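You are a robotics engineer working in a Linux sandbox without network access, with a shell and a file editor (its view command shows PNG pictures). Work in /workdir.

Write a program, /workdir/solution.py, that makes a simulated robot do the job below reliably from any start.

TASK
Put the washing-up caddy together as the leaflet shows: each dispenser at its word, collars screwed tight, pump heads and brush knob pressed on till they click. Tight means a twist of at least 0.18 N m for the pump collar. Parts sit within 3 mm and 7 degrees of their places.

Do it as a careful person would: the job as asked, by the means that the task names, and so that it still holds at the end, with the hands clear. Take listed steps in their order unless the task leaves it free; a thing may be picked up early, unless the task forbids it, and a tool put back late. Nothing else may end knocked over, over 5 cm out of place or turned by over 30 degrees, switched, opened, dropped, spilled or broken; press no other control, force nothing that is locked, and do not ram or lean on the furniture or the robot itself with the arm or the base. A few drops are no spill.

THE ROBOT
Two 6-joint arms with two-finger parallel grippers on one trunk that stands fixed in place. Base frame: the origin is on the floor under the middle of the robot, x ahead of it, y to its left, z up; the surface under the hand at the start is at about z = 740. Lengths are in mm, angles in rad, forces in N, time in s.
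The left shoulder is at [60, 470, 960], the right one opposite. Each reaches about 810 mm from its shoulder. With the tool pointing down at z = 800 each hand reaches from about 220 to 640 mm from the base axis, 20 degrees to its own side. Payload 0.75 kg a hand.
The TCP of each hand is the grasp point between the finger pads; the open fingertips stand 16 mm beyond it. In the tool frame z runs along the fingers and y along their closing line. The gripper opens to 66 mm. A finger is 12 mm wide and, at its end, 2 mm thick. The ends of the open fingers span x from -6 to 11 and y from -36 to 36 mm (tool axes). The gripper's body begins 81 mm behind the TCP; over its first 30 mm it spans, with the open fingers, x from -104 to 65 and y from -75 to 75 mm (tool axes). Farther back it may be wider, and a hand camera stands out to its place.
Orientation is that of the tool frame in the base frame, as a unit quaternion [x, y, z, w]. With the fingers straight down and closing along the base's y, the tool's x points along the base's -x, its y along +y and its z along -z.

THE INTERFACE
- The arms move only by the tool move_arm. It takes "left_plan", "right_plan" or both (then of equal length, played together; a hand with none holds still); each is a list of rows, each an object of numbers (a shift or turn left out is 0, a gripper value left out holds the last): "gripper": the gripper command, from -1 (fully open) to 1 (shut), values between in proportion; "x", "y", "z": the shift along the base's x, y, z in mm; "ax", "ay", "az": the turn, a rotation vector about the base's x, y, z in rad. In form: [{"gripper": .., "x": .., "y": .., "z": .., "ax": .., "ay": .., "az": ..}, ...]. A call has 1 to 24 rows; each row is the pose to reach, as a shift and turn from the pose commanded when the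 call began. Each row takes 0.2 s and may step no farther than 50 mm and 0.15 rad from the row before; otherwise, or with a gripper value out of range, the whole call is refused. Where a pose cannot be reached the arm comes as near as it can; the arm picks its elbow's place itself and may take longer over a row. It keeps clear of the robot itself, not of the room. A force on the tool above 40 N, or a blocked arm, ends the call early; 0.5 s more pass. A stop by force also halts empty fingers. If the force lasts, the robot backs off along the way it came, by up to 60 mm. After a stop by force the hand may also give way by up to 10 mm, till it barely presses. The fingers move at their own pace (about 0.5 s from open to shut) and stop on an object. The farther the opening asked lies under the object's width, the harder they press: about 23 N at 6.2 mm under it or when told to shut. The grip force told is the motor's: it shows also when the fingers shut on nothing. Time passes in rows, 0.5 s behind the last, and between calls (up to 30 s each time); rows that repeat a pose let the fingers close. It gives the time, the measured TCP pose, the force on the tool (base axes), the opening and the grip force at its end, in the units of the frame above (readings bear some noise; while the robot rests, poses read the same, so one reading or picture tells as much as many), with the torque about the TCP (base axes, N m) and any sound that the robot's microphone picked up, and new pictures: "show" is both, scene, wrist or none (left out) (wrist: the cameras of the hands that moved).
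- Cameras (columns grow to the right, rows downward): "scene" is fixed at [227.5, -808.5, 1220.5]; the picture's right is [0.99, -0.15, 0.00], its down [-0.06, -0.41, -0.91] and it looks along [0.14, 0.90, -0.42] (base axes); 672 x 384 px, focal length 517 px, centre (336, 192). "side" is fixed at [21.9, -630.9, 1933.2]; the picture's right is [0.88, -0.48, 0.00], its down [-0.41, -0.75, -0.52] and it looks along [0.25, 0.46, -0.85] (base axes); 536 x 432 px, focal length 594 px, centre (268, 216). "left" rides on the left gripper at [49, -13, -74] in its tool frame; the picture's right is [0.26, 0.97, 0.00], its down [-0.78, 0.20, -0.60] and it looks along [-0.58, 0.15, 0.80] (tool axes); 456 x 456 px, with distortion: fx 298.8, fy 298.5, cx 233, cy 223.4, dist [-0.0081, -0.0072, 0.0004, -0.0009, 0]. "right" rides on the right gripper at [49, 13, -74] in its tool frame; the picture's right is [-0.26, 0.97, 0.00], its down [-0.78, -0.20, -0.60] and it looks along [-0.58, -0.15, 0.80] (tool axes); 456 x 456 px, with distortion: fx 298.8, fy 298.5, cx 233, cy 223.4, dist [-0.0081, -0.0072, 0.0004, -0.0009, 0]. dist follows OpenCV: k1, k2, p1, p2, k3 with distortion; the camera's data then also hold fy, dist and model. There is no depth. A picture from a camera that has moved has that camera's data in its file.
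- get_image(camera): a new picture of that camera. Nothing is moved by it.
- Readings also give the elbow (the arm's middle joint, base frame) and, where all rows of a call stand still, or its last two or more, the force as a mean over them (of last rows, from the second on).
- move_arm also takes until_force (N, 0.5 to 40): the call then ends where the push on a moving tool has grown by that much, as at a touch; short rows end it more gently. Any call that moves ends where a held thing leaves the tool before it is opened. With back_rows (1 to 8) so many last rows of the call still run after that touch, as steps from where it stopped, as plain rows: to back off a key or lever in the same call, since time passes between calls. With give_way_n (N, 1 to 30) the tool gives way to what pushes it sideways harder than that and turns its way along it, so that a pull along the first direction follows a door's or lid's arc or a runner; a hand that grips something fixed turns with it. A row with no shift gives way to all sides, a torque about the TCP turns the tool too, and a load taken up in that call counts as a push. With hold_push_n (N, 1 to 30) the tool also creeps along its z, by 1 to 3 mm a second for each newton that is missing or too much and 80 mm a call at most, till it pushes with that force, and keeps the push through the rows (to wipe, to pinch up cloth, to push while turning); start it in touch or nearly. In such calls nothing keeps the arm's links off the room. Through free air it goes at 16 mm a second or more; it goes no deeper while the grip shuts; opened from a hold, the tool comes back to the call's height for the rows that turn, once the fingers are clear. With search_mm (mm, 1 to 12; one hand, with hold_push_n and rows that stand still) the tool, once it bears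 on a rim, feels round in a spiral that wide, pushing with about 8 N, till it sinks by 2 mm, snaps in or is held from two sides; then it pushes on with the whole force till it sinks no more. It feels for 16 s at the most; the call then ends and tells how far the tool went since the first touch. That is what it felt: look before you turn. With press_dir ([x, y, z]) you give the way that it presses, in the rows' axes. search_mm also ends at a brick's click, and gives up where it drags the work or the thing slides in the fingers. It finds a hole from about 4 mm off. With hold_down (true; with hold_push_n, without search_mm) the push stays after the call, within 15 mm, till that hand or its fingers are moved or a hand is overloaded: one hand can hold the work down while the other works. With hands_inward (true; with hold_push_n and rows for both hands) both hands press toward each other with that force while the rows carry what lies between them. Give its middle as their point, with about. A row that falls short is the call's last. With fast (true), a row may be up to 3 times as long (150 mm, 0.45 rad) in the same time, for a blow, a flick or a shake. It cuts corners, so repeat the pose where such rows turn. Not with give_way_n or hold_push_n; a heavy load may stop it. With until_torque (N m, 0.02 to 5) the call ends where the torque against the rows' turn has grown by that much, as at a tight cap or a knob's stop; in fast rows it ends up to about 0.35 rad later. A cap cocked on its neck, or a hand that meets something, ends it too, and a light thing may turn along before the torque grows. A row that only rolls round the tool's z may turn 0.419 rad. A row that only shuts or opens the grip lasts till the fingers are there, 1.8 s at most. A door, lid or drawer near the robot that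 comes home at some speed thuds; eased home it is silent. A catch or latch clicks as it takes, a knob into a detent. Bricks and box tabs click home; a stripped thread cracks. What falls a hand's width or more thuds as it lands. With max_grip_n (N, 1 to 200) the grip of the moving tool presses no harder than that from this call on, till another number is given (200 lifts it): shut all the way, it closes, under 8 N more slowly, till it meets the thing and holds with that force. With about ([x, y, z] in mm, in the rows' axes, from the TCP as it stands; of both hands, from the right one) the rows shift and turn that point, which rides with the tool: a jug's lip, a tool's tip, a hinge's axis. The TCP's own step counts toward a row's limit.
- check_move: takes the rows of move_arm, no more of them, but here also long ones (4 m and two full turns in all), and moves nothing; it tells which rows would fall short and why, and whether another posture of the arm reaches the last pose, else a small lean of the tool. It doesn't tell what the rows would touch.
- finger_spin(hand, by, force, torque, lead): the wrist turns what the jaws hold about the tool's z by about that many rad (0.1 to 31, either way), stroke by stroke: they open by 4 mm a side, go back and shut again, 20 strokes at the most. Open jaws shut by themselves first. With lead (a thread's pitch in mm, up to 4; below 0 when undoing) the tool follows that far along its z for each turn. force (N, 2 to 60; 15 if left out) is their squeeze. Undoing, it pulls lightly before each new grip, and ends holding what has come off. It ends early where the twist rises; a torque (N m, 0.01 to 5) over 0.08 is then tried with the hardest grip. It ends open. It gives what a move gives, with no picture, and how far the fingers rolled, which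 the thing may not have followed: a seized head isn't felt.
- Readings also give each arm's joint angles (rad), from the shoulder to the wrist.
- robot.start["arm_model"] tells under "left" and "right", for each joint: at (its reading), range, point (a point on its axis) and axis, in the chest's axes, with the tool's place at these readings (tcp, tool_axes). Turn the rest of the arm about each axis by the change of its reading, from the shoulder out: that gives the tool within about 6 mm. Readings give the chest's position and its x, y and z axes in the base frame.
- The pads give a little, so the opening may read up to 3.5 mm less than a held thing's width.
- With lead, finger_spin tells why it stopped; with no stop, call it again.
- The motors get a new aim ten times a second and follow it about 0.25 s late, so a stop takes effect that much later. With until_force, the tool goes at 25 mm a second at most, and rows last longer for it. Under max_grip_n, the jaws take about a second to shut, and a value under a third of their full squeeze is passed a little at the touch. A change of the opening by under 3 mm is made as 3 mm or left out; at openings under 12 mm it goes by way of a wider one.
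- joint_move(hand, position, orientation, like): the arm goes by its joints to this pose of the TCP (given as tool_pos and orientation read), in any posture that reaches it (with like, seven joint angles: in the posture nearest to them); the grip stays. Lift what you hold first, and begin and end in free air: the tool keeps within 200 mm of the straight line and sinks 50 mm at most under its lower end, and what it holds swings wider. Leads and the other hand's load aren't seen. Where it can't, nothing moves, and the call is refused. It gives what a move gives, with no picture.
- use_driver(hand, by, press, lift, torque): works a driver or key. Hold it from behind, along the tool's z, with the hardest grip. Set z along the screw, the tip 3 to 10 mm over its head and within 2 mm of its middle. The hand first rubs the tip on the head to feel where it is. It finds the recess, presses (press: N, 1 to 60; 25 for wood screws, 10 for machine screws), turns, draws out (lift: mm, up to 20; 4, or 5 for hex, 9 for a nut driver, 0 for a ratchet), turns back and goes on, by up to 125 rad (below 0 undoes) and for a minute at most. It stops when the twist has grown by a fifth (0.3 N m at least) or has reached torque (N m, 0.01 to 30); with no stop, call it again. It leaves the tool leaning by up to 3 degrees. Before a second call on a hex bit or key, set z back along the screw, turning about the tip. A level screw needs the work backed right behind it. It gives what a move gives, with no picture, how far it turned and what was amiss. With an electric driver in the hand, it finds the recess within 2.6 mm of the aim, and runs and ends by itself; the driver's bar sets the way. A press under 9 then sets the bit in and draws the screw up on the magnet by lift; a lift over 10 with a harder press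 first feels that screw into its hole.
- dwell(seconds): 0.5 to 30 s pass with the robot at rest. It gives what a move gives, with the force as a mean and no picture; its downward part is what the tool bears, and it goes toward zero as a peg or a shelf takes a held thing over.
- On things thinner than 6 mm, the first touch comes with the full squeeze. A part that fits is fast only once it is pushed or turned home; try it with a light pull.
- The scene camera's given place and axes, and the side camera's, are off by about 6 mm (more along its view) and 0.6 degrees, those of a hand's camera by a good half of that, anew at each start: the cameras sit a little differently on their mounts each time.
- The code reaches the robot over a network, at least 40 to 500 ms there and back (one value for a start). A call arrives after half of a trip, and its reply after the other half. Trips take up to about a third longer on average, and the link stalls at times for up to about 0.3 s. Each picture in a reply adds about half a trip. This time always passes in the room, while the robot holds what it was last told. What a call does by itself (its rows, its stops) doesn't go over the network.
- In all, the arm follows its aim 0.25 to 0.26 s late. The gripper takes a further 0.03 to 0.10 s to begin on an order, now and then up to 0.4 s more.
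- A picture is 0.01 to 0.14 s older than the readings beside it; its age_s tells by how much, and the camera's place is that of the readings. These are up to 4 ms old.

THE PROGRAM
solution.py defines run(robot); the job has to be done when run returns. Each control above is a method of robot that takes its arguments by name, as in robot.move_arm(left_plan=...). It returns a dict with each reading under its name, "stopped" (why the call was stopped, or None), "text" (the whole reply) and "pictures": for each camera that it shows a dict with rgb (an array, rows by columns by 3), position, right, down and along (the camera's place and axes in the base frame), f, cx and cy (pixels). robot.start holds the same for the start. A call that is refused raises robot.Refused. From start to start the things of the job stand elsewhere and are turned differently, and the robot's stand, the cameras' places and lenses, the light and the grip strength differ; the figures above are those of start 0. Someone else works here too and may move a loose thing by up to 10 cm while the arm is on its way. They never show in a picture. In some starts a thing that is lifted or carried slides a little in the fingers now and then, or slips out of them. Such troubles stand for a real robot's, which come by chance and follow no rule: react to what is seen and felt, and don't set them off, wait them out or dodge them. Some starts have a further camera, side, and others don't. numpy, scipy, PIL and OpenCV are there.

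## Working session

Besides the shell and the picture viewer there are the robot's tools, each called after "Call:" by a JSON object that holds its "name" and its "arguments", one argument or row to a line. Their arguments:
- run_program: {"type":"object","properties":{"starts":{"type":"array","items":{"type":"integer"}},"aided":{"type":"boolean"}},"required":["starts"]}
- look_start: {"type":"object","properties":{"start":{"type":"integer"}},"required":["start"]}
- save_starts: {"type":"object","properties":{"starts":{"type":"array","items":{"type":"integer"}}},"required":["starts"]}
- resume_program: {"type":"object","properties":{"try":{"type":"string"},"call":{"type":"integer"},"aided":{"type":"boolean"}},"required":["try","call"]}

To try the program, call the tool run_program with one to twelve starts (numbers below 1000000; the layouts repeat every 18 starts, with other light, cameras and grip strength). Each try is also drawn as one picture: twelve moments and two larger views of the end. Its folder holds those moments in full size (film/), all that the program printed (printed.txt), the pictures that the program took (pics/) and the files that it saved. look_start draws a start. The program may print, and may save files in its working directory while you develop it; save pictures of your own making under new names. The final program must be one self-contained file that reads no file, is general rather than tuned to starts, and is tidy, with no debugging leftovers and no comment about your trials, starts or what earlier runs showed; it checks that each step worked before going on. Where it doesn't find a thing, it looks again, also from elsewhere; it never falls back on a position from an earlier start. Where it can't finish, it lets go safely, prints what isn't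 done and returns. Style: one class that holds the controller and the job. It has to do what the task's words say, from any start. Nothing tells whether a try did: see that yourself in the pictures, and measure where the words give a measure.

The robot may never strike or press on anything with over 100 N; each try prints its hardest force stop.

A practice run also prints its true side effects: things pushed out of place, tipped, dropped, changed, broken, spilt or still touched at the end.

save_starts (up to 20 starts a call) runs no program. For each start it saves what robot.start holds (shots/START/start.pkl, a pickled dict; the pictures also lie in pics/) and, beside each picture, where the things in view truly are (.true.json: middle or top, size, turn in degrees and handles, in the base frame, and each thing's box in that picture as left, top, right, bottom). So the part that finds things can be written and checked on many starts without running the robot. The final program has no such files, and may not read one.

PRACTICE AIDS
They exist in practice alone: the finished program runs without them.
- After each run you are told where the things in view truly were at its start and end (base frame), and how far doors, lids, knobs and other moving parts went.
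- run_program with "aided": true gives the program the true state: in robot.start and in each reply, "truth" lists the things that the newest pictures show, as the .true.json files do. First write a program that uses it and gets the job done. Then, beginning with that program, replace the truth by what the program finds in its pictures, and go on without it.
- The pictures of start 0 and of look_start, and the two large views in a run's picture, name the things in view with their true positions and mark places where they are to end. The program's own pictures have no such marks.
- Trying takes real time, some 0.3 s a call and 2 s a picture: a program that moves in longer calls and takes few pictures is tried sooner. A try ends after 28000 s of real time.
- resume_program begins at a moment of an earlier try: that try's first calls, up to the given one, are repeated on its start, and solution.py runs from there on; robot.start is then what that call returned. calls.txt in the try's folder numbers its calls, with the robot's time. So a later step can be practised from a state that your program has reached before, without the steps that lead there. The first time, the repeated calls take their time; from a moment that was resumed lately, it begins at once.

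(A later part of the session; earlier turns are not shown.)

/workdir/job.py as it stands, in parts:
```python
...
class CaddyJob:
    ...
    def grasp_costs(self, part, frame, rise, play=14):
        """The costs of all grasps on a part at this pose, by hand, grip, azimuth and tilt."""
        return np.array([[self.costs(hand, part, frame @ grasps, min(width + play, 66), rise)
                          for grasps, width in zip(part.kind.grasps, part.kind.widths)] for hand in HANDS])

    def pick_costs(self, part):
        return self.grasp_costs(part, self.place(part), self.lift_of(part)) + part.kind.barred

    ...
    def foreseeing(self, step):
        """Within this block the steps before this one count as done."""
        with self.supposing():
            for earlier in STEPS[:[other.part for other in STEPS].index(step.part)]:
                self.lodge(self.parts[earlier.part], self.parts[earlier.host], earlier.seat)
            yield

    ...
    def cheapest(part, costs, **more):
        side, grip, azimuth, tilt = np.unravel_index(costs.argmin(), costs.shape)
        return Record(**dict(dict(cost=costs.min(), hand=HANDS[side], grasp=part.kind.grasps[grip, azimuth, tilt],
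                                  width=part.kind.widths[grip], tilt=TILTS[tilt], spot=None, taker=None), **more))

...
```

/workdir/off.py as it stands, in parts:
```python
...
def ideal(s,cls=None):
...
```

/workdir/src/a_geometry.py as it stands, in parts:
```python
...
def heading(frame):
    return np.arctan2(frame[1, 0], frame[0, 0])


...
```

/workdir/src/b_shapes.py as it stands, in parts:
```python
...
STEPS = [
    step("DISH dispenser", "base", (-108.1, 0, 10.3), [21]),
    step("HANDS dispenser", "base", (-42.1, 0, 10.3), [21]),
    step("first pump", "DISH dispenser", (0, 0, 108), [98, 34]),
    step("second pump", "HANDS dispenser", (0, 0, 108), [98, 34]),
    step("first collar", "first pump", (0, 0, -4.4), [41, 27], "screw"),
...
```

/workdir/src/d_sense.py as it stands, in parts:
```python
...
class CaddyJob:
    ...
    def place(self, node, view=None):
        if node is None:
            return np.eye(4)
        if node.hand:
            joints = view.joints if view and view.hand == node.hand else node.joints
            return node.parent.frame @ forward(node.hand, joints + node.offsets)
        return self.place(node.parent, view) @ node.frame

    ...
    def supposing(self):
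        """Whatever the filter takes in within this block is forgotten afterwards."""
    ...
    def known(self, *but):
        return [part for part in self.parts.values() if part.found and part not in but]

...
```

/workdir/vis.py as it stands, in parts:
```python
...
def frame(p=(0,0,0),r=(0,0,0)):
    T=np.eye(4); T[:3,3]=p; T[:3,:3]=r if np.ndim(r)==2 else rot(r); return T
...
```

```bash
cd /workdir; cat src/e_move.py src/f_plan.py src/g_handle.py
```

```text
    # ------------------------------------------------------------ moving

    def take(self, reading):
        self.reading = reading
        for hand, arm in self.arms.items():
            joints = read_joints(hand, reading)
            self.drift(hand, length(joints - arm.joints))
            arm.joints, arm.opening = joints, reading[hand + "_grip_width"]

    def send(self, hand, aims, opening=None, **options):
        """Plays one row for each aim of the joints, and gives the reason if the call was stopped."""
        arm = self.arms[hand]
        start, frames = forward(hand, arm.aim), forward(hand, np.array(aims))
        turns = Rotation.from_matrix(frames[:, :3, :3] @ start[:3, :3].T).as_rotvec()
        rows = [dict(zip(("x", "y", "z", "ax", "ay", "az"), map(float, row)))
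                for row in np.c_[frames[:, :3, 3] - start[:3, 3], turns]]
        if opening is not None:
            rows[0]["gripper"] = float(np.clip(1 - opening / 33, -1, 1))
        self.take(self.robot.move_arm(**{hand + "_plan": rows}, **options))
        arm.aim = arm.joints - sag(hand, arm.joints) if self.reading["stopped"] else aims[-1]
        return self.reading["stopped"]

    def play(self, hand, aims, pace, opening=None, **options):
        """Runs through aims of the joints at so many mm a row, easing in and out."""
        aims = np.array([self.arms[hand].aim, *aims])
        frames = forward(hand, aims)
        turns = Rotation.from_matrix(frames[1:, :3, :3] @ frames[:-1, :3, :3].swapaxes(1, 2)).magnitude()
        steps = np.maximum(length(np.diff(frames[:, :3, 3], axis=0)) / pace, turns / min(0.135, pace / 80))
        passed = np.r_[0, np.cumsum(steps)]
        ticks = np.arange(int(passed[-1]) + 3) + 0.5
        marks = np.cumsum(np.minimum(1, np.minimum(ticks / 1.5, ticks[::-1] / 2.5)))
        rows = np.array([np.interp(marks * passed[-1] / marks[-1], passed, column) for column in aims.T]).T
        for rows in np.array_split(rows, int(np.ceil(len(rows) / 22))):
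            if self.send(hand, rows, opening, **options):
                raise Mishap(self.reading["stopped"])

    def follow(self, hand, postures, pace=45, opening=None, free=True):
        """Runs through postures, leading each joint by as much as weight and friction hold it back."""
        arm, aims = self.arms[hand], []
        lead = arm.aim + sag(hand, arm.joints) - arm.joints
        for here, there in zip([arm.joints, *postures], postures):
            way = np.linspace(here, there, int(abs(there - here).max() / 0.05) + 2)
            moving = abs(there - here) > 2e-4
            lead = np.where(moving, FRICTION * np.sign(there - here), 0.3 * np.clip(lead, -FRICTION, FRICTION))
            aims += list(way - sag(hand, way) + lead)
        self.play(hand, aims, pace, opening)
        if free:
            arm.aim = arm.aim + LEARNING * np.clip(arm.joints - postures[-1], -0.03, 0.03)

    def postures(self, hand, frames):
        """The joint readings at which the tool truly has these poses; NaN where it cannot."""
        arm = self.arms[hand]
        joints = backward(hand, inverse(arm.parent.frame) @ frames @ inverse(self.tools[hand].frame)) - arm.offsets
        return np.where(((joints > JOINT_LOW) & (joints < JOINT_HIGH)).all(-1, keepdims=True), joints, np.nan)

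    def posture(self, hand, frame):
        """The joint readings for a pose, with the tool leaning as little as it must to get there."""
        tip = frame[:3, 3]
        leans = np.arange(0, 0.7, 0.004)[:, None] * unit(np.cross(frame[:3, 2], tip - SHOULDER[hand]))
        joints = self.postures(hand, pose(tip, leans) @ pose(-tip) @ frame)
        joints = joints[~np.isnan(joints[:, 0])]
        if not len(joints):
            raise Mishap("out of reach")
        return joints[0]

    def line(self, hand, start, end):
        """The postures along the straight way between two poses of the tool."""
        step = untwist(inverse(start) @ end)
        shares = np.linspace(0, 1, int(length(step[:3]) / 25) + 2)
        return [self.posture(hand, start @ twist(share * step)) for share in shares]

    def glide(self, hand, frame, pace=25, **options):
        self.follow(hand, self.line(hand, self.place(self.tools[hand]), frame)[1:], pace, **options)

    def miss(self, hand, frame, point):
        """The shift of a point on the tool and the turn that are lacking to a pose, and how the joints make them."""
        arm, here = self.arms[hand], self.place(self.tools[hand])
        slopes = jacobian(hand, arm.joints + arm.offsets, carry(inverse(arm.parent.frame) @ here, point))
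        return np.r_[carry(frame, point) - carry(here, point), untwist(frame @ inverse(here))[3:]], slopes

    def home_in(self, hand, frame, within=2.5):
        """Mends what a move has left between the tool and its pose."""
        for _ in range(3):
            miss = self.miss(hand, frame, PAD)[0]
            if length(miss[:3]) < within and length(miss[3:]) < 0.025:
                break
            self.follow(hand, [self.posture(hand, frame)], 15)

    def trim(self, hand, frame, point, within):
        """Sets the wrist so that the shoulder alone takes a point of the tool to its place; gives that last step.

        The wrist's joints have the least friction, and joints that are left at rest add no error.
        """
        arm = self.arms[hand]
        for remaining in range(8, -1, -1):
            miss, slopes = self.miss(hand, frame, point)
            step = np.zeros(6)
            step[[1, 3, 4]] = np.linalg.solve(slopes[:3, [1, 3, 4]], miss[:3])
            step[3:5] *= abs(step[3:5]) * length(slopes[:2, 3:5].T) > within
            if not (remaining and step[3:5].any()):
                return step * [0, 1, 0, 0, 0, 0]
            self.follow(hand, [arm.joints + step * [0, 0, 0, 1, 1, 0]], 15)

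    def travel(self, hand, frame, opening=None):
        """Goes up, across and down to a pose, no higher than it must."""
        arm, here, load = self.arms[hand], self.place(self.tools[hand]), self.held(hand)
        if self.busy not in (hand, None):
            self.park(self.busy)
        self.busy = hand
        for height in np.arange(max(here[2, 3], frame[2, 3]), TABLE + 420, 20):
            up = self.line(hand, here, raised(here, height - here[2, 3]))
            down = self.line(hand, raised(frame, height - frame[2, 3]), frame)
            across = np.linspace(up[-1], down[0], int(abs(down[0] - up[-1]).max() / 0.04) + 2)
            points = self.hand_points(hand, across, max(arm.opening, opening or 0), load)
            if self.clearance(*points, load).min() > 17:
                break
        else:
            raise Mishap("no free way")
        if height > here[2, 3] + 1:
            self.follow(hand, up[1:])
        self.follow(hand, down, opening=opening)

    def grip(self, hand, opening):
        self.send(hand, [self.arms[hand].aim], opening)

    def relax(self, hand):
        """Lets the arm rest where it is, pushing on nothing."""
        arm = self.arms[hand]
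        self.play(hand, [arm.joints - sag(hand, arm.joints)], 25)

    def park(self, hand):
        self.travel(hand, pointing([290, 470 * SIDE[hand], 1030], 0))
        self.busy = None

    def snap(self, hand):
        """A picture from the hand's camera, taken at rest."""
        arm = self.arms[hand]
        self.send(hand, [arm.aim], show="wrist")
        return make_view(self.reading["pictures"][hand], hand, arm.joints, arm.opening)

    def tour(self, shift):
        """Pictures of the whole work place from both hands, those toward the middle first."""
        views = {}
        for hand in HANDS:
            self.park(OTHER[hand])
            for index, (x, y, z, azimuth) in enumerate(SURVEY):
                frame = pointing(np.add([x, y * SIDE[hand], z], shift), azimuth * SIDE[hand])
                self.follow(hand, [self.posture(hand, frame)], opening=66)
                views[index, hand] = self.snap(hand)
        self.park(HANDS[-1])
        return [views[key] for key in sorted(views)]

    # ------------------------------------------------------------ planning

    def held(self, hand):
        return next((part for part in self.parts.values() if part.parent is self.tools[hand]), None)

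    def hand_points(self, hand, joints, opening, load=None):
        """Points on the forearm, the gripper and its load in the room, and the room that each needs."""
        arm = self.arms[hand]
        frames = chain(hand, joints + arm.offsets)
        points, padding = hand_skin(opening)
        if load:
            points = np.r_[points, carry(load.frame, load.kind.skin)]
        forearm = np.linspace(frames[2][..., :3, 3], frames[4][..., :3, 3], 9, axis=-2)
        points = np.concatenate([forearm, carry(frames[6], points)], -2)
        return carry(arm.parent.frame, points), np.r_[[42] * 9, padding, np.zeros(len(load.kind.skin) if load else 0)]

    def clearance(self, points, padding, *but):
        """The least room that the points have, for each posture; up to 30 mm."""
        room = np.minimum(points[..., 2] - TABLE + 5 - padding, 30)
        padding = np.broadcast_to(padding, room.shape)
        for part in self.known(*but):
            frame, shape = self.place(part), part.kind.shape
            near = length(points - carry(frame, shape.middle)) < shape.radius + 30 + padding
            gap = gaps(part.kind.towers, carry(inverse(frame), points[near])) - padding[near]
            room[near] = np.minimum(room[near], gap)
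        return room.min(-1)

    def strain(self, hand, frames):
        """How awkward these poses of the tool are for the arm; infinite if out of reach."""
        joints = self.postures(hand, frames)
        margins = np.minimum(joints - JOINT_LOW, JOINT_HIGH - joints)
        strain = 3 * np.exp(-margins / 0.15).sum(-1) + 0.15 * joints[..., 3] ** 2 + 0.05 * joints[..., 5] ** 2
        return np.where(margins.min(-1) > 0.06, strain, np.inf)

    def costs(self, hand, part, frames, opening, rise):
        """How hard it is to hold a part with these poses of the tool, coming from above."""
        costs = np.maximum(self.strain(hand, frames), self.strain(hand, raised(frames, rise)))
        costs += (np.arccos(np.clip(-frames[..., 2, 2], -1, 1)) / 0.9) ** 2
        able = np.isfinite(costs)
        if able.any():
            room = self.clearance(*self.hand_points(hand, self.postures(hand, frames[able]), opening), part)
            costs[able] += np.where(room > 0.5, 2.5 * np.exp(-room / 4), np.inf)
        return costs

    def grasp_costs(self, part, frame, rise, play=14):
        """The costs of all grasps on a part at this pose, by hand, grip, azimuth and tilt."""
        return np.array([[self.costs(hand, part, frame @ grasps, min(width + play, 66), rise)
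                          for grasps, width in zip(part.kind.grasps, part.kind.widths)] for hand in HANDS])

    def pick_costs(self, part):
        return self.grasp_costs(part, self.place(part), self.lift_of(part)) + part.kind.barred

    @staticmethod
    def lift_of(part):
        """How far a part is lifted to come free."""
        return 90 if part.kind is KINDS["pump"] else 25

    def spots(self, part):
        """A few free places on the table, among the parts, at which a part can be set down."""
        cells = FLOOR[::5, ::5].reshape(-1, 2)
        cells = cells[[cv2.pointPolygonTest(self.work_area, tuple(cell), False) > 0 for cell in cells]]
        points = np.c_[cells, np.full(len(cells), TABLE + 5)]
        room = np.min([gaps(other.kind.towers, carry(inverse(self.place(other)), points))
                       for other in self.known(part)], 0) - length(part.kind.skin[:, :2]).max()
        reach = np.sort([length(cells - SHOULDER[hand][:2]) for hand in HANDS], 0)
        worth, spots = np.minimum(room, 40) - 0.3 * np.maximum(reach[0], 540) - 0.05 * np.maximum(reach[1], 600), []
        for cell in cells[room > 10][np.argsort(-worth[room > 10])]:
            if len(spots) < 8 and all(length(cell - spot[:2, 3]) > 70 for spot in spots):
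                spots.append(pose([*cell, TABLE]))
        return spots

    @contextmanager
    def foreseeing(self, step):
        """Within this block the steps before this one count as done."""
        with self.supposing():
            for earlier in STEPS[:[other.part for other in STEPS].index(step.part)]:
                self.lodge(self.parts[earlier.part], self.parts[earlier.host], earlier.seat)
            yield

    @staticmethod
    def cheapest(part, costs, **more):
        side, grip, azimuth, tilt = np.unravel_index(costs.argmin(), costs.shape)
        return Record(**dict(dict(cost=costs.min(), hand=HANDS[side], grasp=part.kind.grasps[grip, azimuth, tilt],
                                  width=part.kind.widths[grip], tilt=TILTS[tilt], spot=None, taker=None), **more))

    def plan(self, step):
        """How to take a part: straight to its seat, or first to a spot on the table or to the other hand."""
        part = self.parts[step.part]
        kind, here = part.kind, self.pick_costs(part)
        with self.foreseeing(step):
            there = self.grasp_costs(part, self.place(self.parts[step.host]) @ step.seat, step.mouths[0] + 25, step.play)
            there = np.min([np.roll(there, -k, 2) for k in range(0, ROUND, ROUND // kind.turns)], 0) + kind.barred
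            plans = [self.cheapest(part, self.pick_costs(part) + there)]
        if kind is KINDS["pump"]:
            for side in np.eye(2, dtype=bool)[:, :, None, None, None]:
                giver = self.cheapest(part, np.where(side & (TILTS > 0.95), here, np.inf) + [[[np.inf]], [[0]]])
                taker = self.cheapest(part, np.where(~side & (TILTS > 0.5), there, np.inf))
                plans.append(Record(**dict(vars(giver), cost=giver.cost + taker.cost, taker=taker)))
        elif plans[0].cost > DETOUR + there.min() + 0.3:
            for spot in self.spots(part):
                down = self.grasp_costs(part, spot, 25)
                with self.foreseeing(step):
                    up = self.grasp_costs(part, spot, 25)
                for k in range(ROUND):
                    rest = min((there + np.roll(up, -k, 2)).min(), 20) + length((spot - part.frame)[:2, 3]) / 1000
                    plans.append(self.cheapest(part, here + np.roll(down, -k, 2) + rest + DETOUR,
                                               spot=spot @ spin(2, k * 2 * np.pi / ROUND)))
        best = min(plans, key=lambda plan: plan.cost)
        if best.cost == np.inf:
            raise Mishap("there is no way to take the " + part.name)
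        return best

    def plan_strokes(self, collar):
        """The hand and the last grasp with which a collar is best turned, and how far one stroke turns it."""
        costs = self.grasp_costs(collar, pose(self.place(collar)[:3, 3]), 30, 9)
        plans = [self.cheapest(collar, np.max([np.roll(costs, -k, 2) for k in range(count + 1)], 0) + 6 / count,
                               sweep=count * 2 * np.pi / ROUND) for count in range(2, 11)]
        best = min(plans, key=lambda plan: plan.cost)
        if best.cost == np.inf:
            raise Mishap("there is no way to turn the " + collar.name)
        return best

    # ------------------------------------------------------------ looking closely

    def stir(self, part, amount):
        """Allows for a part having shifted by about so many mm, in the ways that are open to it."""
        radius = max(part.kind.shape.radius, 30)
        swing = 0 if part.kind.turns == ROUND else 1 / radius
        if part.parent is None:
            self.loosen(part, amount * np.array([1, 1, 0.02, 0, 0, swing]))
        elif part.parent in self.tools.values():
            self.loosen(part, amount * np.array([1, 0.3, 1, 0.008, 0.025, 0.015]), pose(-PAD) @ part.frame)
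        else:
            self.loosen(part, amount * np.array([1, 1, 1, 0.3 / radius, 0.3 / radius, swing]))

    def recognise(self, view, part, amounts=(0.2, 2, 6)):
        """Takes in a part that may have shifted, and tells whether it was seen; None if it is out of sight."""
        trials = []
        for amount in amounts:
            with self.supposing():
                self.stir(part, amount)
                fit = self.match(view, part)
            if fit:
                trials.append((fit.quality - 0.04 * len(trials), amount, fit))
                if fit.quality > 0.62:
                    break
        if not trials:
            return None
        _, amount, fit = max(trials, key=lambda trial: trial[0])
        self.note("  see", part.name, np.array([t[2].quality for t in trials]), fit.count, fit.motion * [1, 1, 1, 57, 57, 57])
        if fit.quality > 0.35:
            self.stir(part, amount)
            self.correct(fit)
        return bool(fit.quality > 0.35)

    def look(self, hand, *parts):
        """Takes a picture to place the hand's load and these parts anew."""
        view, load = self.snap(hand), self.held(hand)
        for part in [load] * bool(load) + list(parts):
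            if self.recognise(view, part) is False:
                raise Missing(part)
        for other in self.known(load, self.parts["leaflet"], *parts):
            if other.parent is None:
                self.stir(other, 0.2)
                self.register(view, other, 0.5)

    def search(self, part):
        """Finds a part anew: first round the place where it was, then all over the table."""
        place = self.place(part)[:3, 3]
        hand = min(HANDS, key=lambda hand: length(place - SHOULDER[hand]))
        ahead = unit((place - SHOULDER[hand]) * [1, 1, 0])
        part.found, part.parent, views = False, None, []
        for step, turn in ((-120, 0), (-30, 0.7), (50, 0), (-30, -0.7)):
            spot = [*(place + step * ahead)[:2], TABLE + 210]
            self.travel(hand, pointing(spot, np.arctan2(ahead[1], ahead[0]) + turn), 66)
            views.append(self.snap(hand))
        self.review(views, self.known())
        if not self.find(part, views, self.planes(views, 1.2), length(FLOOR - place[:2]) < 170):
            raise Missing(part)

    # ------------------------------------------------------------ handling

    def pass_to(self, part, parent):
        """Lets a part ride on another parent from now on."""
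        self.settle(part, inverse(self.place(parent)) @ self.place(part), parent, [0.5, 0.5, 0.5, 0.008, 0.008, 0.008])

    def pick(self, part, plan):
        """Takes a part up, after two looks from above."""
        hand, tool = plan.hand, self.tools[plan.hand]
        opening, depth = opening_for(plan.width), part.kind.skin[:, 2].max() - plan.grasp[2, 3] + 16

        def above(height):
            return raised(self.place(part) @ plan.grasp, height)

        self.stir(part, 1.5)
        self.travel(hand, above(depth + 45), opening)
        self.look(hand, part)
        self.glide(hand, above(depth + 5))
        self.look(hand, part)
        self.home_in(hand, above(depth + 5))
        self.glide(hand, above(0), 12, free=False)
        self.note("  grasp miss", untwist(inverse(above(0)) @ self.place(tool)) * [1, 1, 1, 57, 57, 57])
        self.grip(hand, 0)
        self.note("  width", self.arms[hand].opening, plan.width, self.reading[hand + "_grip_force"])
        if not -4.5 < self.arms[hand].opening - plan.width < 3:
            raise Mishap(f"the {part.name} is not between the fingers")
        lift = 25 + self.depth_of(part)
        self.pass_to(part, tool)
        part.frame = pose([0, -(part.frame @ plan.grasp)[1, 3], 0]) @ part.frame
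        self.stir(part, 1)
        self.glide(hand, raised(self.place(tool), lift), 15)

    def let_go(self, hand, parent, width, play=8):
        """Opens the fingers and draws the hand up, clear of what it held."""
        part, tool = self.held(hand), self.tools[hand]
        self.grip(hand, min(width + play, 66))
        self.pass_to(part, parent)
        top = carry(self.place(part), part.kind.skin)[:, 2].max()
        self.glide(hand, raised(self.place(tool), top + 25 - self.place(tool)[2, 3]), 15)

    def easiest(self, hand, goal, depth):
        """Of the turns of the load that look alike, the one that the arm gives it best at this goal."""
        part = self.held(hand)
        turns = spin(2, np.arange(0, 2 * np.pi, 2 * np.pi / part.kind.turns))
        costs = self.costs(hand, part, goal @ turns @ inverse(part.frame), self.arms[hand].opening + 6, depth + 20)
        self.note("  easiest", costs.min())
        if costs.min() == np.inf:
            raise Mishap(f"the {part.name} can't be put there with this grasp")
        return turns[costs.argmin()]

    def set_down(self, hand, spot, width):
        """Stands the load on the table."""
        part = self.held(hand)
        self.look(hand)
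        self.travel(hand, raised(spot, 20) @ inverse(part.frame))
        self.look(hand)
        self.home_in(hand, raised(spot, 20) @ inverse(part.frame), 4)
        self.glide(hand, raised(spot, -2) @ inverse(part.frame), 8, free=False)
        self.note("  down", untwist(inverse(spot) @ self.place(part)) * [1, 1, 1, 57, 57, 57])
        self.let_go(hand, None, width, 14)
        self.stand_at(part, part.frame, 2)
        self.look(hand, part)

    def line_up(self, hand, host, seat, height, first=True):
        """Brings the load over its seat on the host, with looks from nearer and nearer."""
        part = self.held(hand)

        def above(gap):
            return raised(self.place(host) @ seat, height + gap) @ inverse(part.frame)

        hosts = [host] if host.parent is None else [host.parent, host]
        if first:
            self.travel(hand, above(30))
            self.look(hand, *hosts)
        self.glide(hand, above(5), 12)
        for _ in range(3):
            self.look(hand, *hosts)
            before = self.arms[hand].joints
            self.note("  off", untwist(inverse(raised(self.place(host) @ seat, height + 5)) @ self.place(part)) * [1, 1, 1, 57, 57, 57])
            self.home_in(hand, above(5))
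            if before is self.arms[hand].joints:
                break

    def enter(self, hand, host, seat, height, point, within):
        """Lowers the load, from just above, into the mouth of its seat."""
        part, arm = self.held(hand), self.arms[hand]
        step = self.trim(hand, raised(self.place(host) @ seat, height) @ inverse(part.frame), carry(part.frame, point), within)
        self.follow(hand, [arm.joints + step + [0, 0.008, 0, 0, 0, 0]], 5, free=False)
        self.note("  entered", (self.offset(part, host, seat) - [0, 0, height, 0, 0, 0]) * [1, 1, 1, 57, 57, 57])

    def offset(self, part, host, seat):
        """How far a part is from its seat."""
        return untwist(inverse(self.place(host) @ seat) @ self.place(part))
```

```bash
cd /workdir; cat dev.py xc.py res.py build.sh lg.sh t6.py; cat x3.py
```

```text
import pickle, time, traceback, os, sys, zlib, base64
np.set_printoptions(suppress=True, linewidth=220, precision=2)
LOG = open("log.txt", "a", buffering=1)
DEG = np.array([1, 1, 1, 57.3, 57.3, 57.3])
def log(*w): print(*w, file=LOG)
class Proxy:
    def __init__(s, robot, n=0):
        s.robot, s.start, s.Refused, s.calls, s.n = robot, robot.start, robot.Refused, [], n
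        s.keep('start', {}, robot.start)
    def keep(s, name, kw, r):
        d = dict(r); d['call'] = (name, kw); d['wall'] = time.time(); d['cpu'] = time.process_time(); d['n'] = s.n
        d['pictures'] = {c: {k: v for k, v in p.items() if k != 'rgb'} for c, p in (r.get('pictures') or {}).items()}
        s.calls.append(d)
        extra = [l for l in r.get('text', '').split('\n') if not l.startswith(('left', 'right', 'chest', 'clock'))]
        if extra and name != 'start' or r.get('stopped'): log('  !!', s.n, name, r.get('stopped'), extra)
    def __getattr__(s, name):
        def call(**kw):
            r = getattr(s.robot, name)(**kw); s.n += 1; s.keep(name, kw, r); return r
        return call
def dump_state(J):
    nodes = []
    for n in J.nodes:
        d = {k: v for k, v in vars(n).items() if k not in ('kind', 'parent', 'slot', 'tint')}
        d['parent'] = J.nodes.index(n.parent) if n.parent else None
        nodes.append(d)
    rest = {k: v for k, v in vars(J).items() if k in ('busy', 'work_area', 'spread', 'done', 'memo')}
    return zlib.compress(pickle.dumps((nodes, rest, getattr(J.robot, 'n', 0))))
def load_state(J, blob):
    nodes, rest, n = pickle.loads(zlib.decompress(blob))
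    for node, d in zip(J.nodes, nodes):
        vars(node).update(d); node.parent = J.nodes[d['parent']] if d['parent'] is not None else None
    vars(J).update(rest)
    return n
class DevJob(CaddyJob):
    def note(self, *w): log(*w)
    def snap(self, hand):
        v = CaddyJob.snap(self, hand)
        os.makedirs('st', exist_ok=True); open(f'st/{self.robot.n}.pkl', 'wb').write(dump_state(self))
        log(f' snap {self.robot.n} {hand}')
        return v
    def send(self, hand, aims, opening=None, **options):
        r = CaddyJob.send(self, hand, aims, opening, **options)
        self.robot.calls[-1]['aim'] = np.array(aims[-1]); self.robot.calls[-1]['hand'] = hand
        return r
    def follow(self, hand, postures, pace=45, opening=None, free=True):
        q0 = self.arms[hand].joints
        CaddyJob.follow(self, hand, postures, pace, opening, free)
        q = self.arms[hand].joints
        self.robot.calls[-1]['follow'] = (q0, postures[-1], q, free)
        if VERBOSE: log(f'   f{self.robot.n} step', np.round(1000 * (postures[-1] - q0)).astype(int), 'err', np.round(1000 * (q - postures[-1]), 1), (forward(hand, q) - forward(hand, postures[-1]))[:3, 3])
    def checkpoint(self, name):
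        os.makedirs('ck', exist_ok=True); open(f'ck/{self.robot.n}.pkl', 'wb').write(dump_state(self))
        log(f'== {name} call {self.robot.n} t={self.reading["clock"]} cpu={time.process_time():.0f}')
VERBOSE = False
RESUME = None
def begin(robot):
    P = Proxy(robot)
    if RESUME:
        first = pickle.loads(zlib.decompress(base64.b64decode(RESUME[1])))
        P.start = first
        J = DevJob(P); P.n = load_state(J, base64.b64decode(RESUME[0])); J.reading = robot.start
    else:
        J = DevJob(P)
    return J
def run(robot):
    J = begin(robot)
    try:
        experiment(J)
    except Exception:
        log(traceback.format_exc()); print(traceback.format_exc()[-600:])
    pickle.dump(J.robot.calls, open('log.pkl', 'wb'))
def retry(J, f):
    for _ in range(3):
        try: return f()
        except Missing as e:
            log('MISSING', e); J.search(e.part)
def park(self, hand):
    self.travel(hand, pointing([290, 470, 1030] if hand == 'left' else [480, -560, 1040], 0)); self.busy = None
DevJob.park = park
def ft(J, h): return np.array(J.reading[h + '_force']), np.array(J.reading[h + '_wrist_torque'])
def stroke_plan(J, collar, frame):
    costs = J.grasp_costs(collar, frame, 30, 9)[:, 0]
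    best = (np.inf,)
    for count in range(3, 12):
        worst = np.max([np.roll(costs, -k, 1) for k in range(count + 1)], 0) + 6 / count
        if worst.min() < best[0]:
            best = (worst.min(), count, *np.unravel_index(worst.argmin(), worst.shape))
    cost, count, side, az, tilt = best
    log('strokes', cost, count, HANDS[side], az, np.degrees(TILTS[tilt]))
    return HANDS[side], collar.kind.grasps[0, az, tilt], count * 2 * np.pi / ROUND
# usage: python res.py RUN CALL extra.py  -> solution.py that resumes there
import sys,os,pickle,zlib,base64,glob
run,call,extra=sys.argv[1:4]
f=[p for d in('ck','st') for p in glob.glob(f'runs/{run}/{d}/{call}.pkl')][0]
s=run.split('start')[1]
first=next(L for L in (pickle.load(open(p,'rb'))[0] for p in sorted(glob.glob(f'runs/*_start{s}/log.pkl'),reverse=True)) if L['clock']<0.5)
first={k:v for k,v in first.items() if k!='truth'}
first['pictures']={c:{k:v for k,v in p.items() if k!='rgb'} for c,p in first['pictures'].items()}
open('_resume.py','w').write(f"RESUME = ({base64.b64encode(open(f,'rb').read())!r}, {base64.b64encode(zlib.compress(pickle.dumps(first)))!r})\n")
os.system(f'./build.sh solution.py dev.py _resume.py xc.py {extra}')
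#!/bin/sh
# usage: build.sh out [extra...]
cd /workdir; out=$1; shift
cat src/[a-z]_*.py "$@" > $out
#!/bin/sh
cut -c1-${3:-160} /workdir/runs/$1/log.txt | grep -v "^    [a-zA-Z~^]" | tail -${2:-60}
from off import *
from multiprocessing import Pool
def d(P): return f'{P.hand[0]}{np.degrees(P.tilt):.0f}'
def one(s):
    J=ideal(s); t0=time.time(); out=f'{s:2d} tidy:'
    for st in STEPS:
        p=J.parts[st.part]
        if not p.found: continue
        with J.foreseeing(st): later=J.pick_costs(p).min()
        if later>J.pick_costs(p).min()+0.7:
            try:
                P=J.plan(st)
                if P.spot is not None: p.frame=P.spot; out+=f' {p.name.split()[-1][:3]}:{d(P)}({P.cost:.1f})'
            except Mishap: out+=' '+p.name+' FAIL'
    out+='\n   '
    for st in STEPS:
        p=J.parts[st.part]; n=p.name
        if not p.found: out+=' '+n[:2]+'?'
        else:
          try:
            P=J.plan(st); out+=f' {n.split()[-1][:3]}:{d(P)}'
            if P.taker: out+='='+d(P.taker)
            if P.spot is not None:
                p.frame=P.spot; Q=J.plan(st); out+=f'>{d(Q)}'+('!' if Q.spot is not None else '')
            out+=f'({P.cost:.1f})'
          except Mishap: out+=' '+n+' FAIL'
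        J.lodge(p,J.parts[st.host],st.seat)
        if st.finish=='screw':
            try: P=J.plan_strokes(p); out+=f'[{d(P)}/{np.degrees(P.sweep):.0f}]'
            except Mishap: out+='[FAIL]'
    return out+f' {time.time()-t0:.0f}s'
for o in Pool(2).imap(one,eval(sys.argv[1]) if sys.argv[1:] else range(18)): print(o,flush=True)
def experiment(J):
    h = 'left'; arm = J.arms[h]
    K = np.array([300, 320, 350, 60, 100, 10]) * 1000.
    for (x, y, az, tilt) in ((550, 215, -0.48, 0.45), (550, 215, -1.1, 0.4)):
        f = pointing([x, y, TABLE], az, tilt) @ pose([-3, 0, -16])
        J.travel(h, raised(f, 15), 0)
        J.glide(h, raised(f, 0), 5, free=False)
        a0, q0 = arm.aim.copy(), arm.joints.copy()
        Jc = jacobian(h, q0, carry(forward(h, q0), [3, 0, 16]))[:3]
        for F in ([0, 0, -3], [0, 0, -6], [0, 0, -9], [0, 0, -12], [0, 0, -15], [3, 0, -15], [-3, 0, -15], [0, 3, -15], [0, -3, -15], [0, 0, -20], [0, 0, -10], [0, 0, 0]):
            try: J.play(h, [a0 + Jc.T @ F / K], 6)
            except Mishap as e: log(e); break
            log(J.robot.n, F, 'tip', carry(forward(h, arm.joints), [3, 0, 16]) - carry(forward(h, q0), [3, 0, 16]), *ft(J, h), np.round(1000 * (arm.aim - arm.joints)))
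        if az < -1:
            for fo in (8, 14, 20):
                J.send(h, [arm.aim] * 15, hold_push_n=fo, press_dir=[0, 0, -1])
                log('builtin', fo, 'tip', carry(forward(h, arm.joints), [3, 0, 16]) - carry(forward(h, q0), [3, 0, 16]), *ft(J, h))
        else:
            J.glide(h, raised(f, 30), 10)
```

```bash
cd /workdir; cat off.py t7.py; cat show.py | head -60; ls v | head -50; ls shots | head -30; ls runs | tail -40
```

```text
import numpy as np, cv2, os, time, importlib, sys, tools
os.system('./build.sh job.py')
from job import *
np.set_printoptions(suppress=True,linewidth=200,precision=2)
def setup(run,tags=('survey',),cls=None):
    L=tools.load(run)
    J=(cls or CaddyJob)(Record(start=L[0]))
    V=[]
    for r in L[1:]:
        for c,p in (r.get('pictures') or {}).items():
            if c in HANDS and (tags is None or r['tag'].startswith(tags)):
                v=make_view(p,c,read_joints(c,r),r[c+'_grip_width']); v.rgb=p['rgb']; v.tag=r['tag']; V.append(v)
    T={}
    for r in L:
        for t in r.get('truth') or []: T.setdefault((t['name'],tuple(t['centre'])),t)
    return J,V,list(T.values())
def overlay(J,v,k=2,extra=()):
    im=cv2.resize(v.rgb,None,fx=k,fy=k,interpolation=cv2.INTER_CUBIC)
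    sc=J.screens(v)+list(extra)
    for it in sc:
        for p in trace(v,*it,sc,3).pixels: cv2.circle(im,tuple(np.round(((p+.5)*k-.5)*16).astype(int)),12,(255,0,255),-1,cv2.LINE_AA,4)
    return im
KN={'caddy base':'base','dish soap dispenser':'bottle','hand soap dispenser':'bottle','soap pump':'pump','pump collar':'collar','pump head':'head','drain grid':'grid','pumice block':'bar','laundry soap bar':'bar','brush dish':'dish','brush head':'brush','brush knob':'knob','pump block':'block'}
def tframe(t):
    f=pose([*t['centre'][:2],TABLE],[0,0,np.radians(t['yaw'])])
    if t['name']=='pump head': f=f@pose([0,12,0])
    if t['name']=='soap pump': f=raised(f,t['foot_top_z'][1]-37-TABLE)
    return f
import glob
def replies(run):
    L=tools.load(run); F=[f for f in sorted(glob.glob(f'runs/{run}/pics/*.png')) if not os.path.basename(f).startswith('000')]
    k=0
    for r in L[1:]:
        for c,p in r['pictures'].items():
            assert F[k].endswith(c+'.png'),(F[k],c); p['file']=F[k]; k+=1
    return L
def viewof(r,c):
    p=r['pictures'][c]; rgb=tools.rd(p['file']); v=make_view(dict(p,rgb=rgb),c,read_joints(c,r),r[c+'_grip_width']); v.rgb=rgb; return v
def survey_views(run,cls=None):
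    L=replies(run); J=(cls or CaddyJob)(Record(start=L[0]))
    V=[viewof(r,c) for r in L[1:] for c in r['pictures']][:14]
    V=[V[i+k] for i in range(7) for k in (0,7)]
    T={}
    for r in L[:32]:
        for t in r.get('truth') or []: T.setdefault((t['name'],tuple(t['centre'])),t)
    return J,V,list(T.values())
def gauge(J,T):
    P=[];Q=[]
    for n,p in J.parts.items():
        ts=[tframe(t)[:3,3] for t in T if KN.get(t['name'])==PARTS[n][0]]
        if ts and p.found:
            x=J.place(p)[:3,3]; t=min(ts,key=lambda t:length(t-x))
            if length(t-x)<25: P.append(x[0]+1j*x[1]); Q.append(t[0]+1j*t[1])
    P,Q=np.array(P),np.array(Q); r=((Q-Q.mean())*np.conj(P-P.mean())).sum(); r/=abs(r); t=Q.mean()-r*P.mean()
    return pose([t.real,t.imag,0],[0,0,np.angle(r)])
LEAF={0:(664,-23,4),1:(626,111,0),10:(683,89,1),11:(667,-112,0),14:(721,122,3),16:(725,-6,-3),2:(635,10,-1),3:(678,-74,0),4:(638,22,3),5:(632,-85,-2),6:(680,-103,0),8:(680,-34,2),9:(687,17,0),7:(652,20,0),12:(682,10,0),17:(680,160,3),13:(670,0,0),15:(670,0,0)}
TN={'caddy base':['base'],'dish soap dispenser':['DISH dispenser'],'hand soap dispenser':['HANDS dispenser'],'soap pump':['first pump','second pump'],'pump collar':['first collar','second collar'],'pump head':['first head','second head'],'drain grid':['grid'],'pumice block':['pumice'],'laundry soap bar':['soap'],'brush dish':['dish'],'brush head':['brush'],'brush knob':['knob'],'pump block':['pump block']}
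def ideal(s,cls=None):
    J=(cls or CaddyJob)(Record(start=tools.start(s)))
    T=tools.truth(s)
    for f in glob.glob(f'runs/011_start{s}/log.pkl'):
        T=T+[t for r in pickle.load(open(f,'rb')) for t in r.get('truth') or []]
    seen=[]
    for t in T:
        if (t['name'],t['centre']) in seen: continue
        seen.append((t['name'],t['centre']))
        for n in TN.get(t['name'],[]):
            if not J.parts[n].found: J.parts[n].frame=tframe(t); J.parts[n].found=True; break
    x,y,a=LEAF[s]; J.stand_at(J.parts['leaflet'],pose([x,y,740],[0,0,np.radians(a)]),1)
    J.outline_work_area()
    return J
import pickle
import pickle, zlib
def load_state(J, blob):
    nodes, rest, n = pickle.loads(zlib.decompress(blob))
    for node, d in zip(J.nodes, nodes):
        vars(node).update(d); node.parent = J.nodes[d['parent']] if d['parent'] is not None else None
    vars(J).update(rest)
class Loud(CaddyJob):
    def note(self,*w): print(*w)
def runlog(run):
    L=tools.load(run); F=sorted(f for f in glob.glob(f'runs/{run}/pics/*.png'))
    R={r['n']:r for r in L}
    P=[(c,p) for r in L[1:] for c,p in r['pictures'].items()]
    for (c,p),f in zip(P,F[len(F)-len(P):]):
        assert f.endswith(c+'.png'),(f,c); p['file']=f
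    return R
def state(run,n,R=None,cls=Loud):
    R=R or runlog(run); s=int(run.split('start')[1])
    first=next(L for L in (pickle.load(open(p,'rb'))[0] for p in sorted(glob.glob(f'runs/*_start{s}/log.pkl'),reverse=True)) if L['clock']<0.5)
    J=cls(Record(start=first))
    f=[p for d in('st','ck') for p in glob.glob(f'runs/{run}/{d}/{n}.pkl')][0]
    load_state(J,open(f,'rb').read()); J.reading=R[n]
    c=[c for c in R[n]['pictures']]
    return J,(viewof(R[n],c[0]) if c else None)
def redo(J,v,*names):
    J.snap=lambda h:v
    J.look(v.hand,*[J.parts[n] for n in names])
from off import *
COL={'DISH dispenser':(0,160,0),'HANDS dispenser':(200,200,120),'soap':(60,120,255),'knob':(255,0,0),'brush':(200,130,30),'grid':(150,150,150),'dish':(0,200,200),'pumice':(255,0,255)}
ims=[]
for s in range(18):
    J=ideal(s); k=0.42; im=np.full((int(600*k),int(1100*k),3),255,np.uint8)
    P=lambda p:np.round(np.c_[(600-p[:,1])*k,(800-p[:,0])*k]).astype(np.int32)
    for h in HANDS:
        for r in (585,700): cv2.circle(im,tuple(P(SHOULDER[h][None])[0]),int(r*k),(200,200,255) if r==585 else (255,220,200),1,cv2.LINE_AA)
    for p in J.known():
        for rim in p.kind.rims: cv2.polylines(im,[P(carry(p.frame,rim))],True,COL.get(p.name,(0,0,0) if 'collar' not in p.name else (120,60,200)),1,cv2.LINE_AA)
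    cv2.putText(im,str(s),(5,20),0,.7,(0,0,0),2); im[-1]=0; im[:,-1]=0
    ims.append(im)
tools.mont(ims,3,'v/a.png')
# usage: show.py RUN n1[:focus,focus] n2 ...   raw crop and overlay (state as it was after the look)
from off import *
run=sys.argv[1]; R=runlog(run); ims=[]; opts=dict(a.split('=') for a in sys.argv[2:] if '=' in a)
k=float(opts.get('k',2)); x0,y0,x1,y1=eval(opts.get('box','90,60,370,340')); raw=int(opts.get('raw',0))
for a in sys.argv[2:]:
    if '=' in a: continue
    n,_,f=a.partition(':'); J,v=state(run,int(n),R); print(n)
    try: redo(J,v,*[x for x in f.split(',') if x])
    except Mishap as e: print(e)
    sl=np.s_[int(y0*k):int(y1*k),int(x0*k):int(x1*k)]
    if raw: ims.append(cv2.resize(v.rgb,None,fx=k,fy=k,interpolation=cv2.INTER_CUBIC)[sl])
    if raw<2: ims.append(overlay(J,v,k)[sl])
tools.mont(ims,int(opts.get('cols',3)),'v/a.png'); print('ok')
a.png
b.png
c.png
cam_005_start12.pkl
cam_005_start17.pkl
cam_005_start7.pkl
cam_005_start8.pkl
finger.pkl
kin.pkl
mount.pkl
obj.pkl
p.txt
par.pkl
prof
s_010_start0.png
s_011_start1.png
s_011_start10.png
s_011_start11.png
s_011_start14.png
s_011_start16.png
s_011_start2.png
s_011_start3.png
s_011_start4.png
s_011_start5.png
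s_011_start6.png
s_011_start8.png
s_011_start9.png
0
1
10
11
12
13
14
15
16
17
2
3
4
5
6
7
8
9
003_start0
004_start0
004_start3
004_start7
005_start12
005_start17
005_start7
005_start8
006_start3
006_start6
007_start3
007_start6
008_start3
009_start3
010_start0
011_start1
011_start10
011_start11
011_start14
011_start16
011_start2
011_start3
011_start4
011_start5
011_start6
011_start8
011_start9
012_start0
013_start0
014_start0
015_start0
016_start0
017_start0
018_start0
019_start0
020_start0
021_start0
022_start0
023_start0
024_start0
```

View /workdir/start0/pics/000_scene.png

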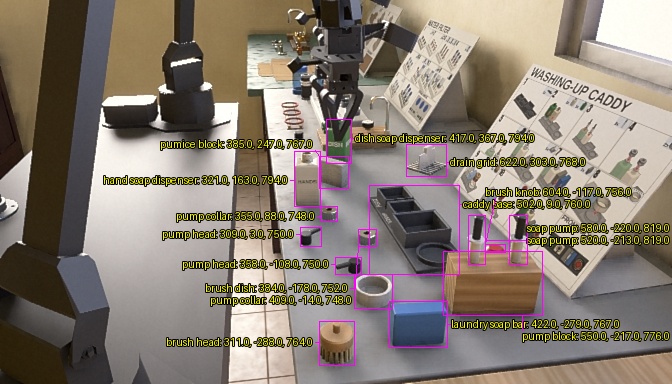

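```bash
cd /workdir; export OMP_NUM_THREADS=1 OPENBLAS_NUM_THREADS=1; python t7.py && echo ok
```

```text
ok
```

View /workdir/v/a.png

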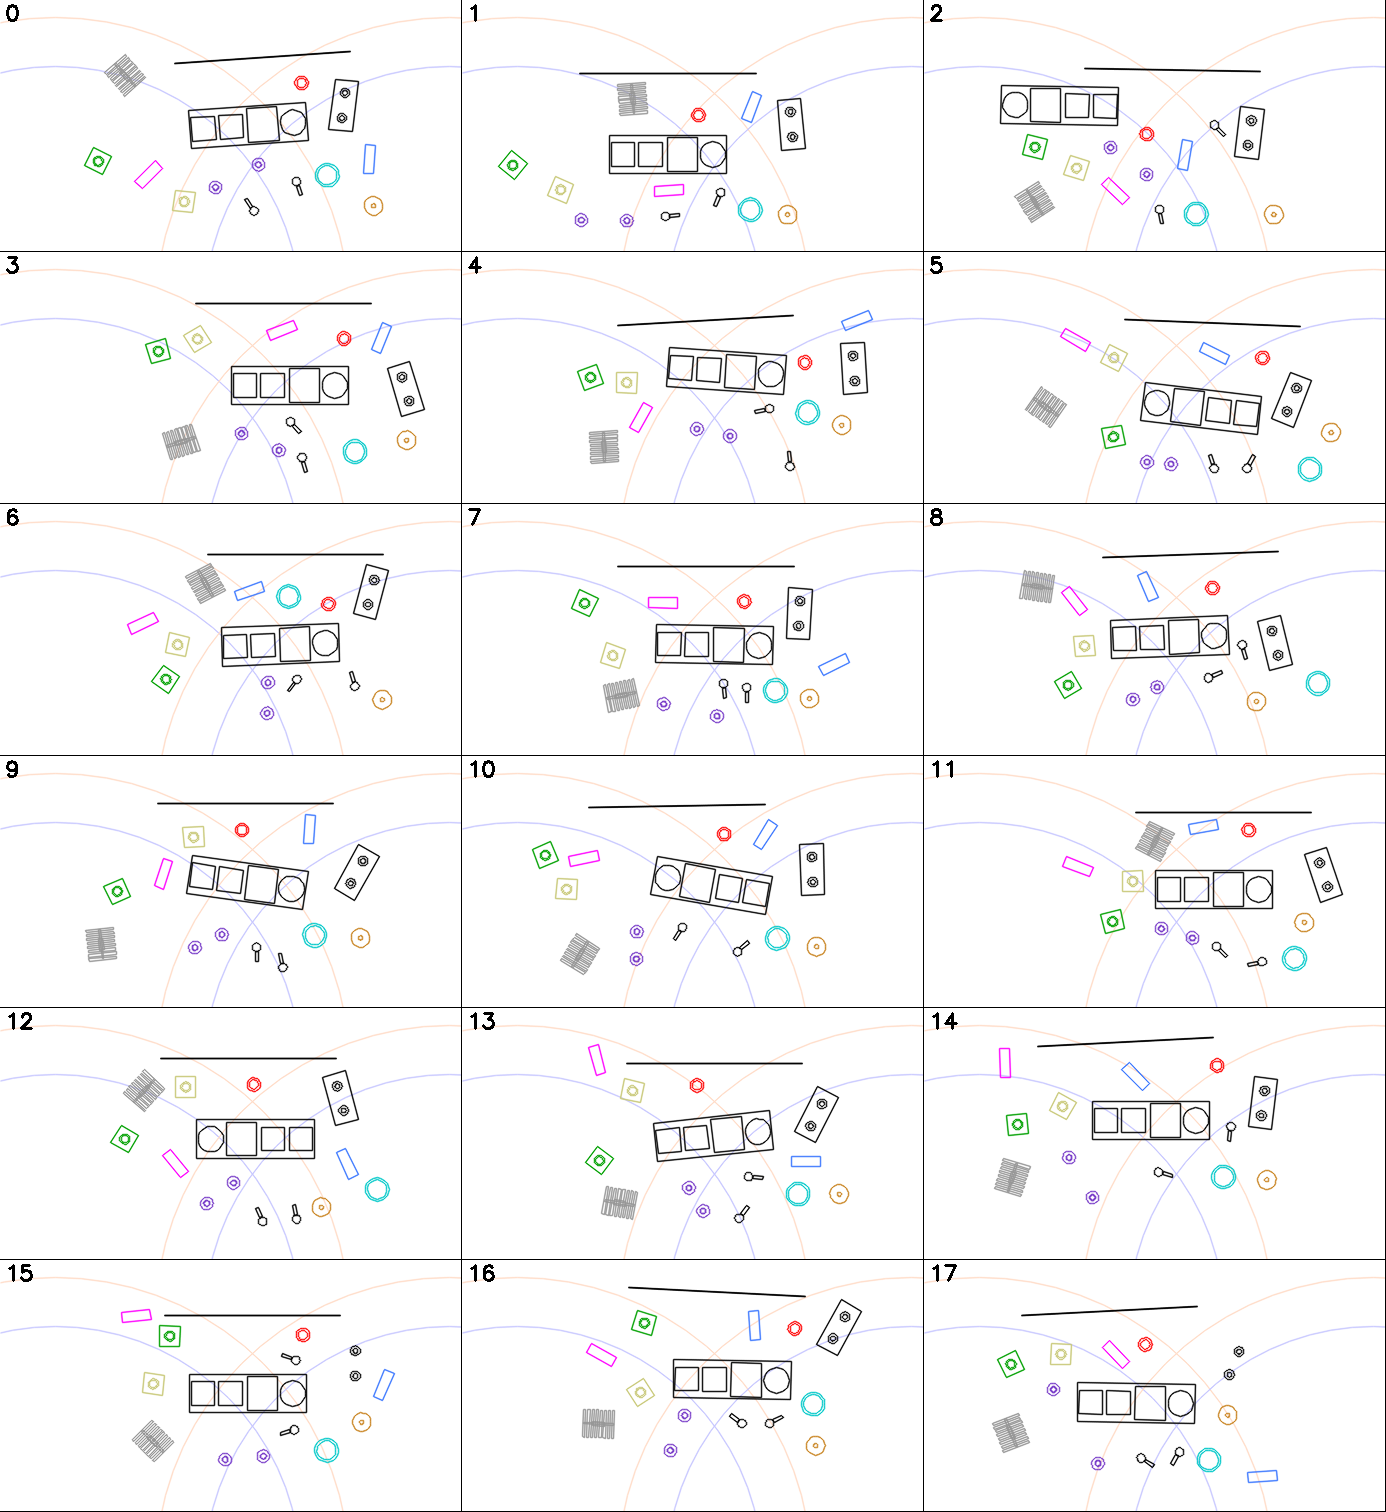

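```bash
cd /workdir; cat x1.py; echo ------; cat x2.py; cat tools.py | head -40
```

```text
def run(robot):
    P = Proxy(robot); J = CaddyJob(P)
    J.tour(np.zeros(3))
    pickle.dump(P.calls, open('log.pkl', 'wb'))
------
VERBOSE = False
def retry(J, f):
    for _ in range(3):
        try: return f()
        except Missing as e:
            log('MISSING', e); J.search(e.part)
def experiment(J):
    if not RESUME:
        assert J.take_stock(J.tour(np.array([0, 50, 0])))
        J.checkpoint('survey')
    base = J.parts['base']
    site, blocking = J.choose_site(); log(site[:2, 3], [p.name for p in blocking])
    for p in blocking:
        def f():
            P = J.plan(p, site @ pose([0, 0, 100]), 20, [(SITE, site)]); log(p.name, P.hand, P.tilt, P.spot[:2, 3])
            J.pick(p, P); J.set_down(P.hand, P.spot, P.width)
        retry(J, f)
        J.checkpoint('cleared')
    def f():
        P = J.plan(base, site, 0); log(P.hand, P.tilt)
        J.pick(base, P); J.set_down(P.hand, site, P.width)
    retry(J, f)
    J.checkpoint('base')
    for n, x in (('DISH dispenser', -108.1), ('HANDS dispenser', -42.1)):
      def f():
        p = J.parts[n]; seat = pose([x, 0, 10.3])
        P = J.plan(p, J.place(base) @ seat, 21); log(n, P.hand, P.tilt, P.width, P.spot)
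        J.pick(p, P); J.look(P.hand)
        seat = seat @ J.easiest(P.hand, J.place(base) @ seat, 21)
        J.line_up(P.hand, base, seat, 21)
        J.enter(P.hand, base, seat, 19, [0, 0, 0], 0.6)
        J.glide(P.hand, raised(J.place(base) @ seat, -2) @ inverse(p.frame), 8, free=False)
        log('seated', J.offset(p, base, seat) * DEG)
        J.let_go(P.hand, base, P.width)
        J.stir(p, 1); J.look(P.hand, base, p); log('after', J.offset(p, base, seat) * DEG)
        J.checkpoint(n)
      retry(J, f)
import numpy as np, cv2, json, pickle, glob, os
from PIL import Image
def mont(ims, cols, out, scale=1):
    ims=[cv2.resize(i,None,fx=scale,fy=scale,interpolation=cv2.INTER_CUBIC if scale>1 else cv2.INTER_AREA) for i in ims]
    h=max(i.shape[0] for i in ims); w=max(i.shape[1] for i in ims)
    rows=(len(ims)+cols-1)//cols
    M=np.zeros((rows*h,cols*w,3),np.uint8)
    for k,i in enumerate(ims):
        r,c=divmod(k,cols); M[r*h:r*h+i.shape[0],c*w:c*w+i.shape[1]]=i
    Image.fromarray(M).save(out)
def rd(p): return np.array(Image.open(p).convert('RGB'))
def truth(s):
    T={}
    for p in glob.glob(f'shots/{s}/pics/000_*.true.json'):
        for t in json.load(open(p))['things']:
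            T.setdefault((t['name'],tuple(t['centre'])),t)
    return [T[k] for k in sorted(T)]
def ray(c,u,v):
    d=np.array(c['right'])*(u-c['cx'])/c['f']+np.array(c['down'])*(v-c['cy'])/c['f']+np.array(c['along'])
    return np.array(c['position']),d/np.linalg.norm(d)
def tri(rs):
    A=np.zeros((3,3));b=np.zeros(3)
    for o,d in rs:
        M=np.eye(3)-np.outer(d,d);A+=M;b+=M@o
    return np.linalg.solve(A,b)
def onz(c,u,v,z):
    o,d=ray(c,u,v); return o+d*(z-o[2])/d[2]
def start(s): return pickle.load(open(f'shots/{s}/start.pkl','rb'))
def load(run):
    return pickle.load(open(f'runs/{run}/log.pkl','rb'))
def pics(run,tag=None):
    out=[]
    for i,r in enumerate(load(run)):
        for c,p in (r.get('pictures') or {}).items():
            if c in('left','right') and (tag is None or r['tag'].startswith(tag)): out.append((i,c,p,r))
    return out
```

```bash
cd /workdir; export OMP_NUM_THREADS=1 OPENBLAS_NUM_THREADS=1; cat > t17.py <<'E'
from off import *
for s,n in [(3,'pumice'),(15,'pumice'),(17,'pumice'),(8,'soap'),(10,'soap'),(11,'soap'),(14,'soap'),(11,'grid'),(9,'knob'),(12,'knob'),(14,'knob')]:
    J=ideal(s); p=J.parts[n]; st=[x for x in STEPS if x.part==n][0]
    now=J.pick_costs(p).min()
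    with J.foreseeing(st): later=J.pick_costs(p).min()
    with J.supposing():
        for o in J.known(p): o.found=False
        alone=J.pick_costs(p); P=J.cheapest(p,alone)
    bl={}
    for o in J.known(p):
        with J.supposing():
            for q in J.known(p,o): q.found=False
            c=J.pick_costs(p).min()
        if c>P.cost+0.5: bl[o.name]=round(float(c),1)
    with J.foreseeing(st):
        there=J.grasp_costs(p,J.place(J.parts[st.host])@st.seat,st.mouths[0]+25,st.play)+p.kind.barred; Q=J.cheapest(p,there)
    print(s,n,p.frame[:2,3],round(np.degrees(heading(p.frame))),f'now {now:.1f} later {later:.1f} alone {P.cost:.1f} {P.hand} {np.degrees(P.tilt):.0f} goal {Q.cost:.1f} {Q.hand} {np.degrees(Q.tilt):.0f}',bl)
E
python t17.py
```

```text
3 pumice [615. -71.] -158 now inf later inf alone inf left -30 goal 2.5 right -30 {}
15 pumice [668. 277.] 7 now inf later inf alone inf left -30 goal 2.8 right -30 {}
17 pumice [577. 144.] -46 now inf later inf alone inf left -30 goal 2.5 left -30 {}
8 soap [605.  68.] 113 now inf later inf alone inf left -30 goal 2.4 right 20 {}
10 soap [ 614. -121.] 58 now inf later inf alone inf left -30 goal 2.2 left 10 {}
11 soap [632. -64.] -169 now inf later inf alone inf left -30 goal 1.7 right 5 {}
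14 soap [638.  97.] 135 now inf later inf alone inf left -30 goal 3.5 left 35 {}
11 grid [598.  51.] -117 now inf later inf alone 1.6 left 35 goal 1.3 right 10 {'HANDS dispenser': inf}
9 knob [625.  25.] 45 now inf later inf alone 3.8 left 50 goal 0.3 right 15 {'base': inf, 'HANDS dispenser': inf}
12 knob [619.  -3.] 73 now inf later inf alone inf left -30 goal 0.3 left 15 {}
14 knob [664. -97.] -113 now inf later inf alone 3.0 right 45 goal 0.7 right 25 {'pump block': inf, 'second pump': inf}
```

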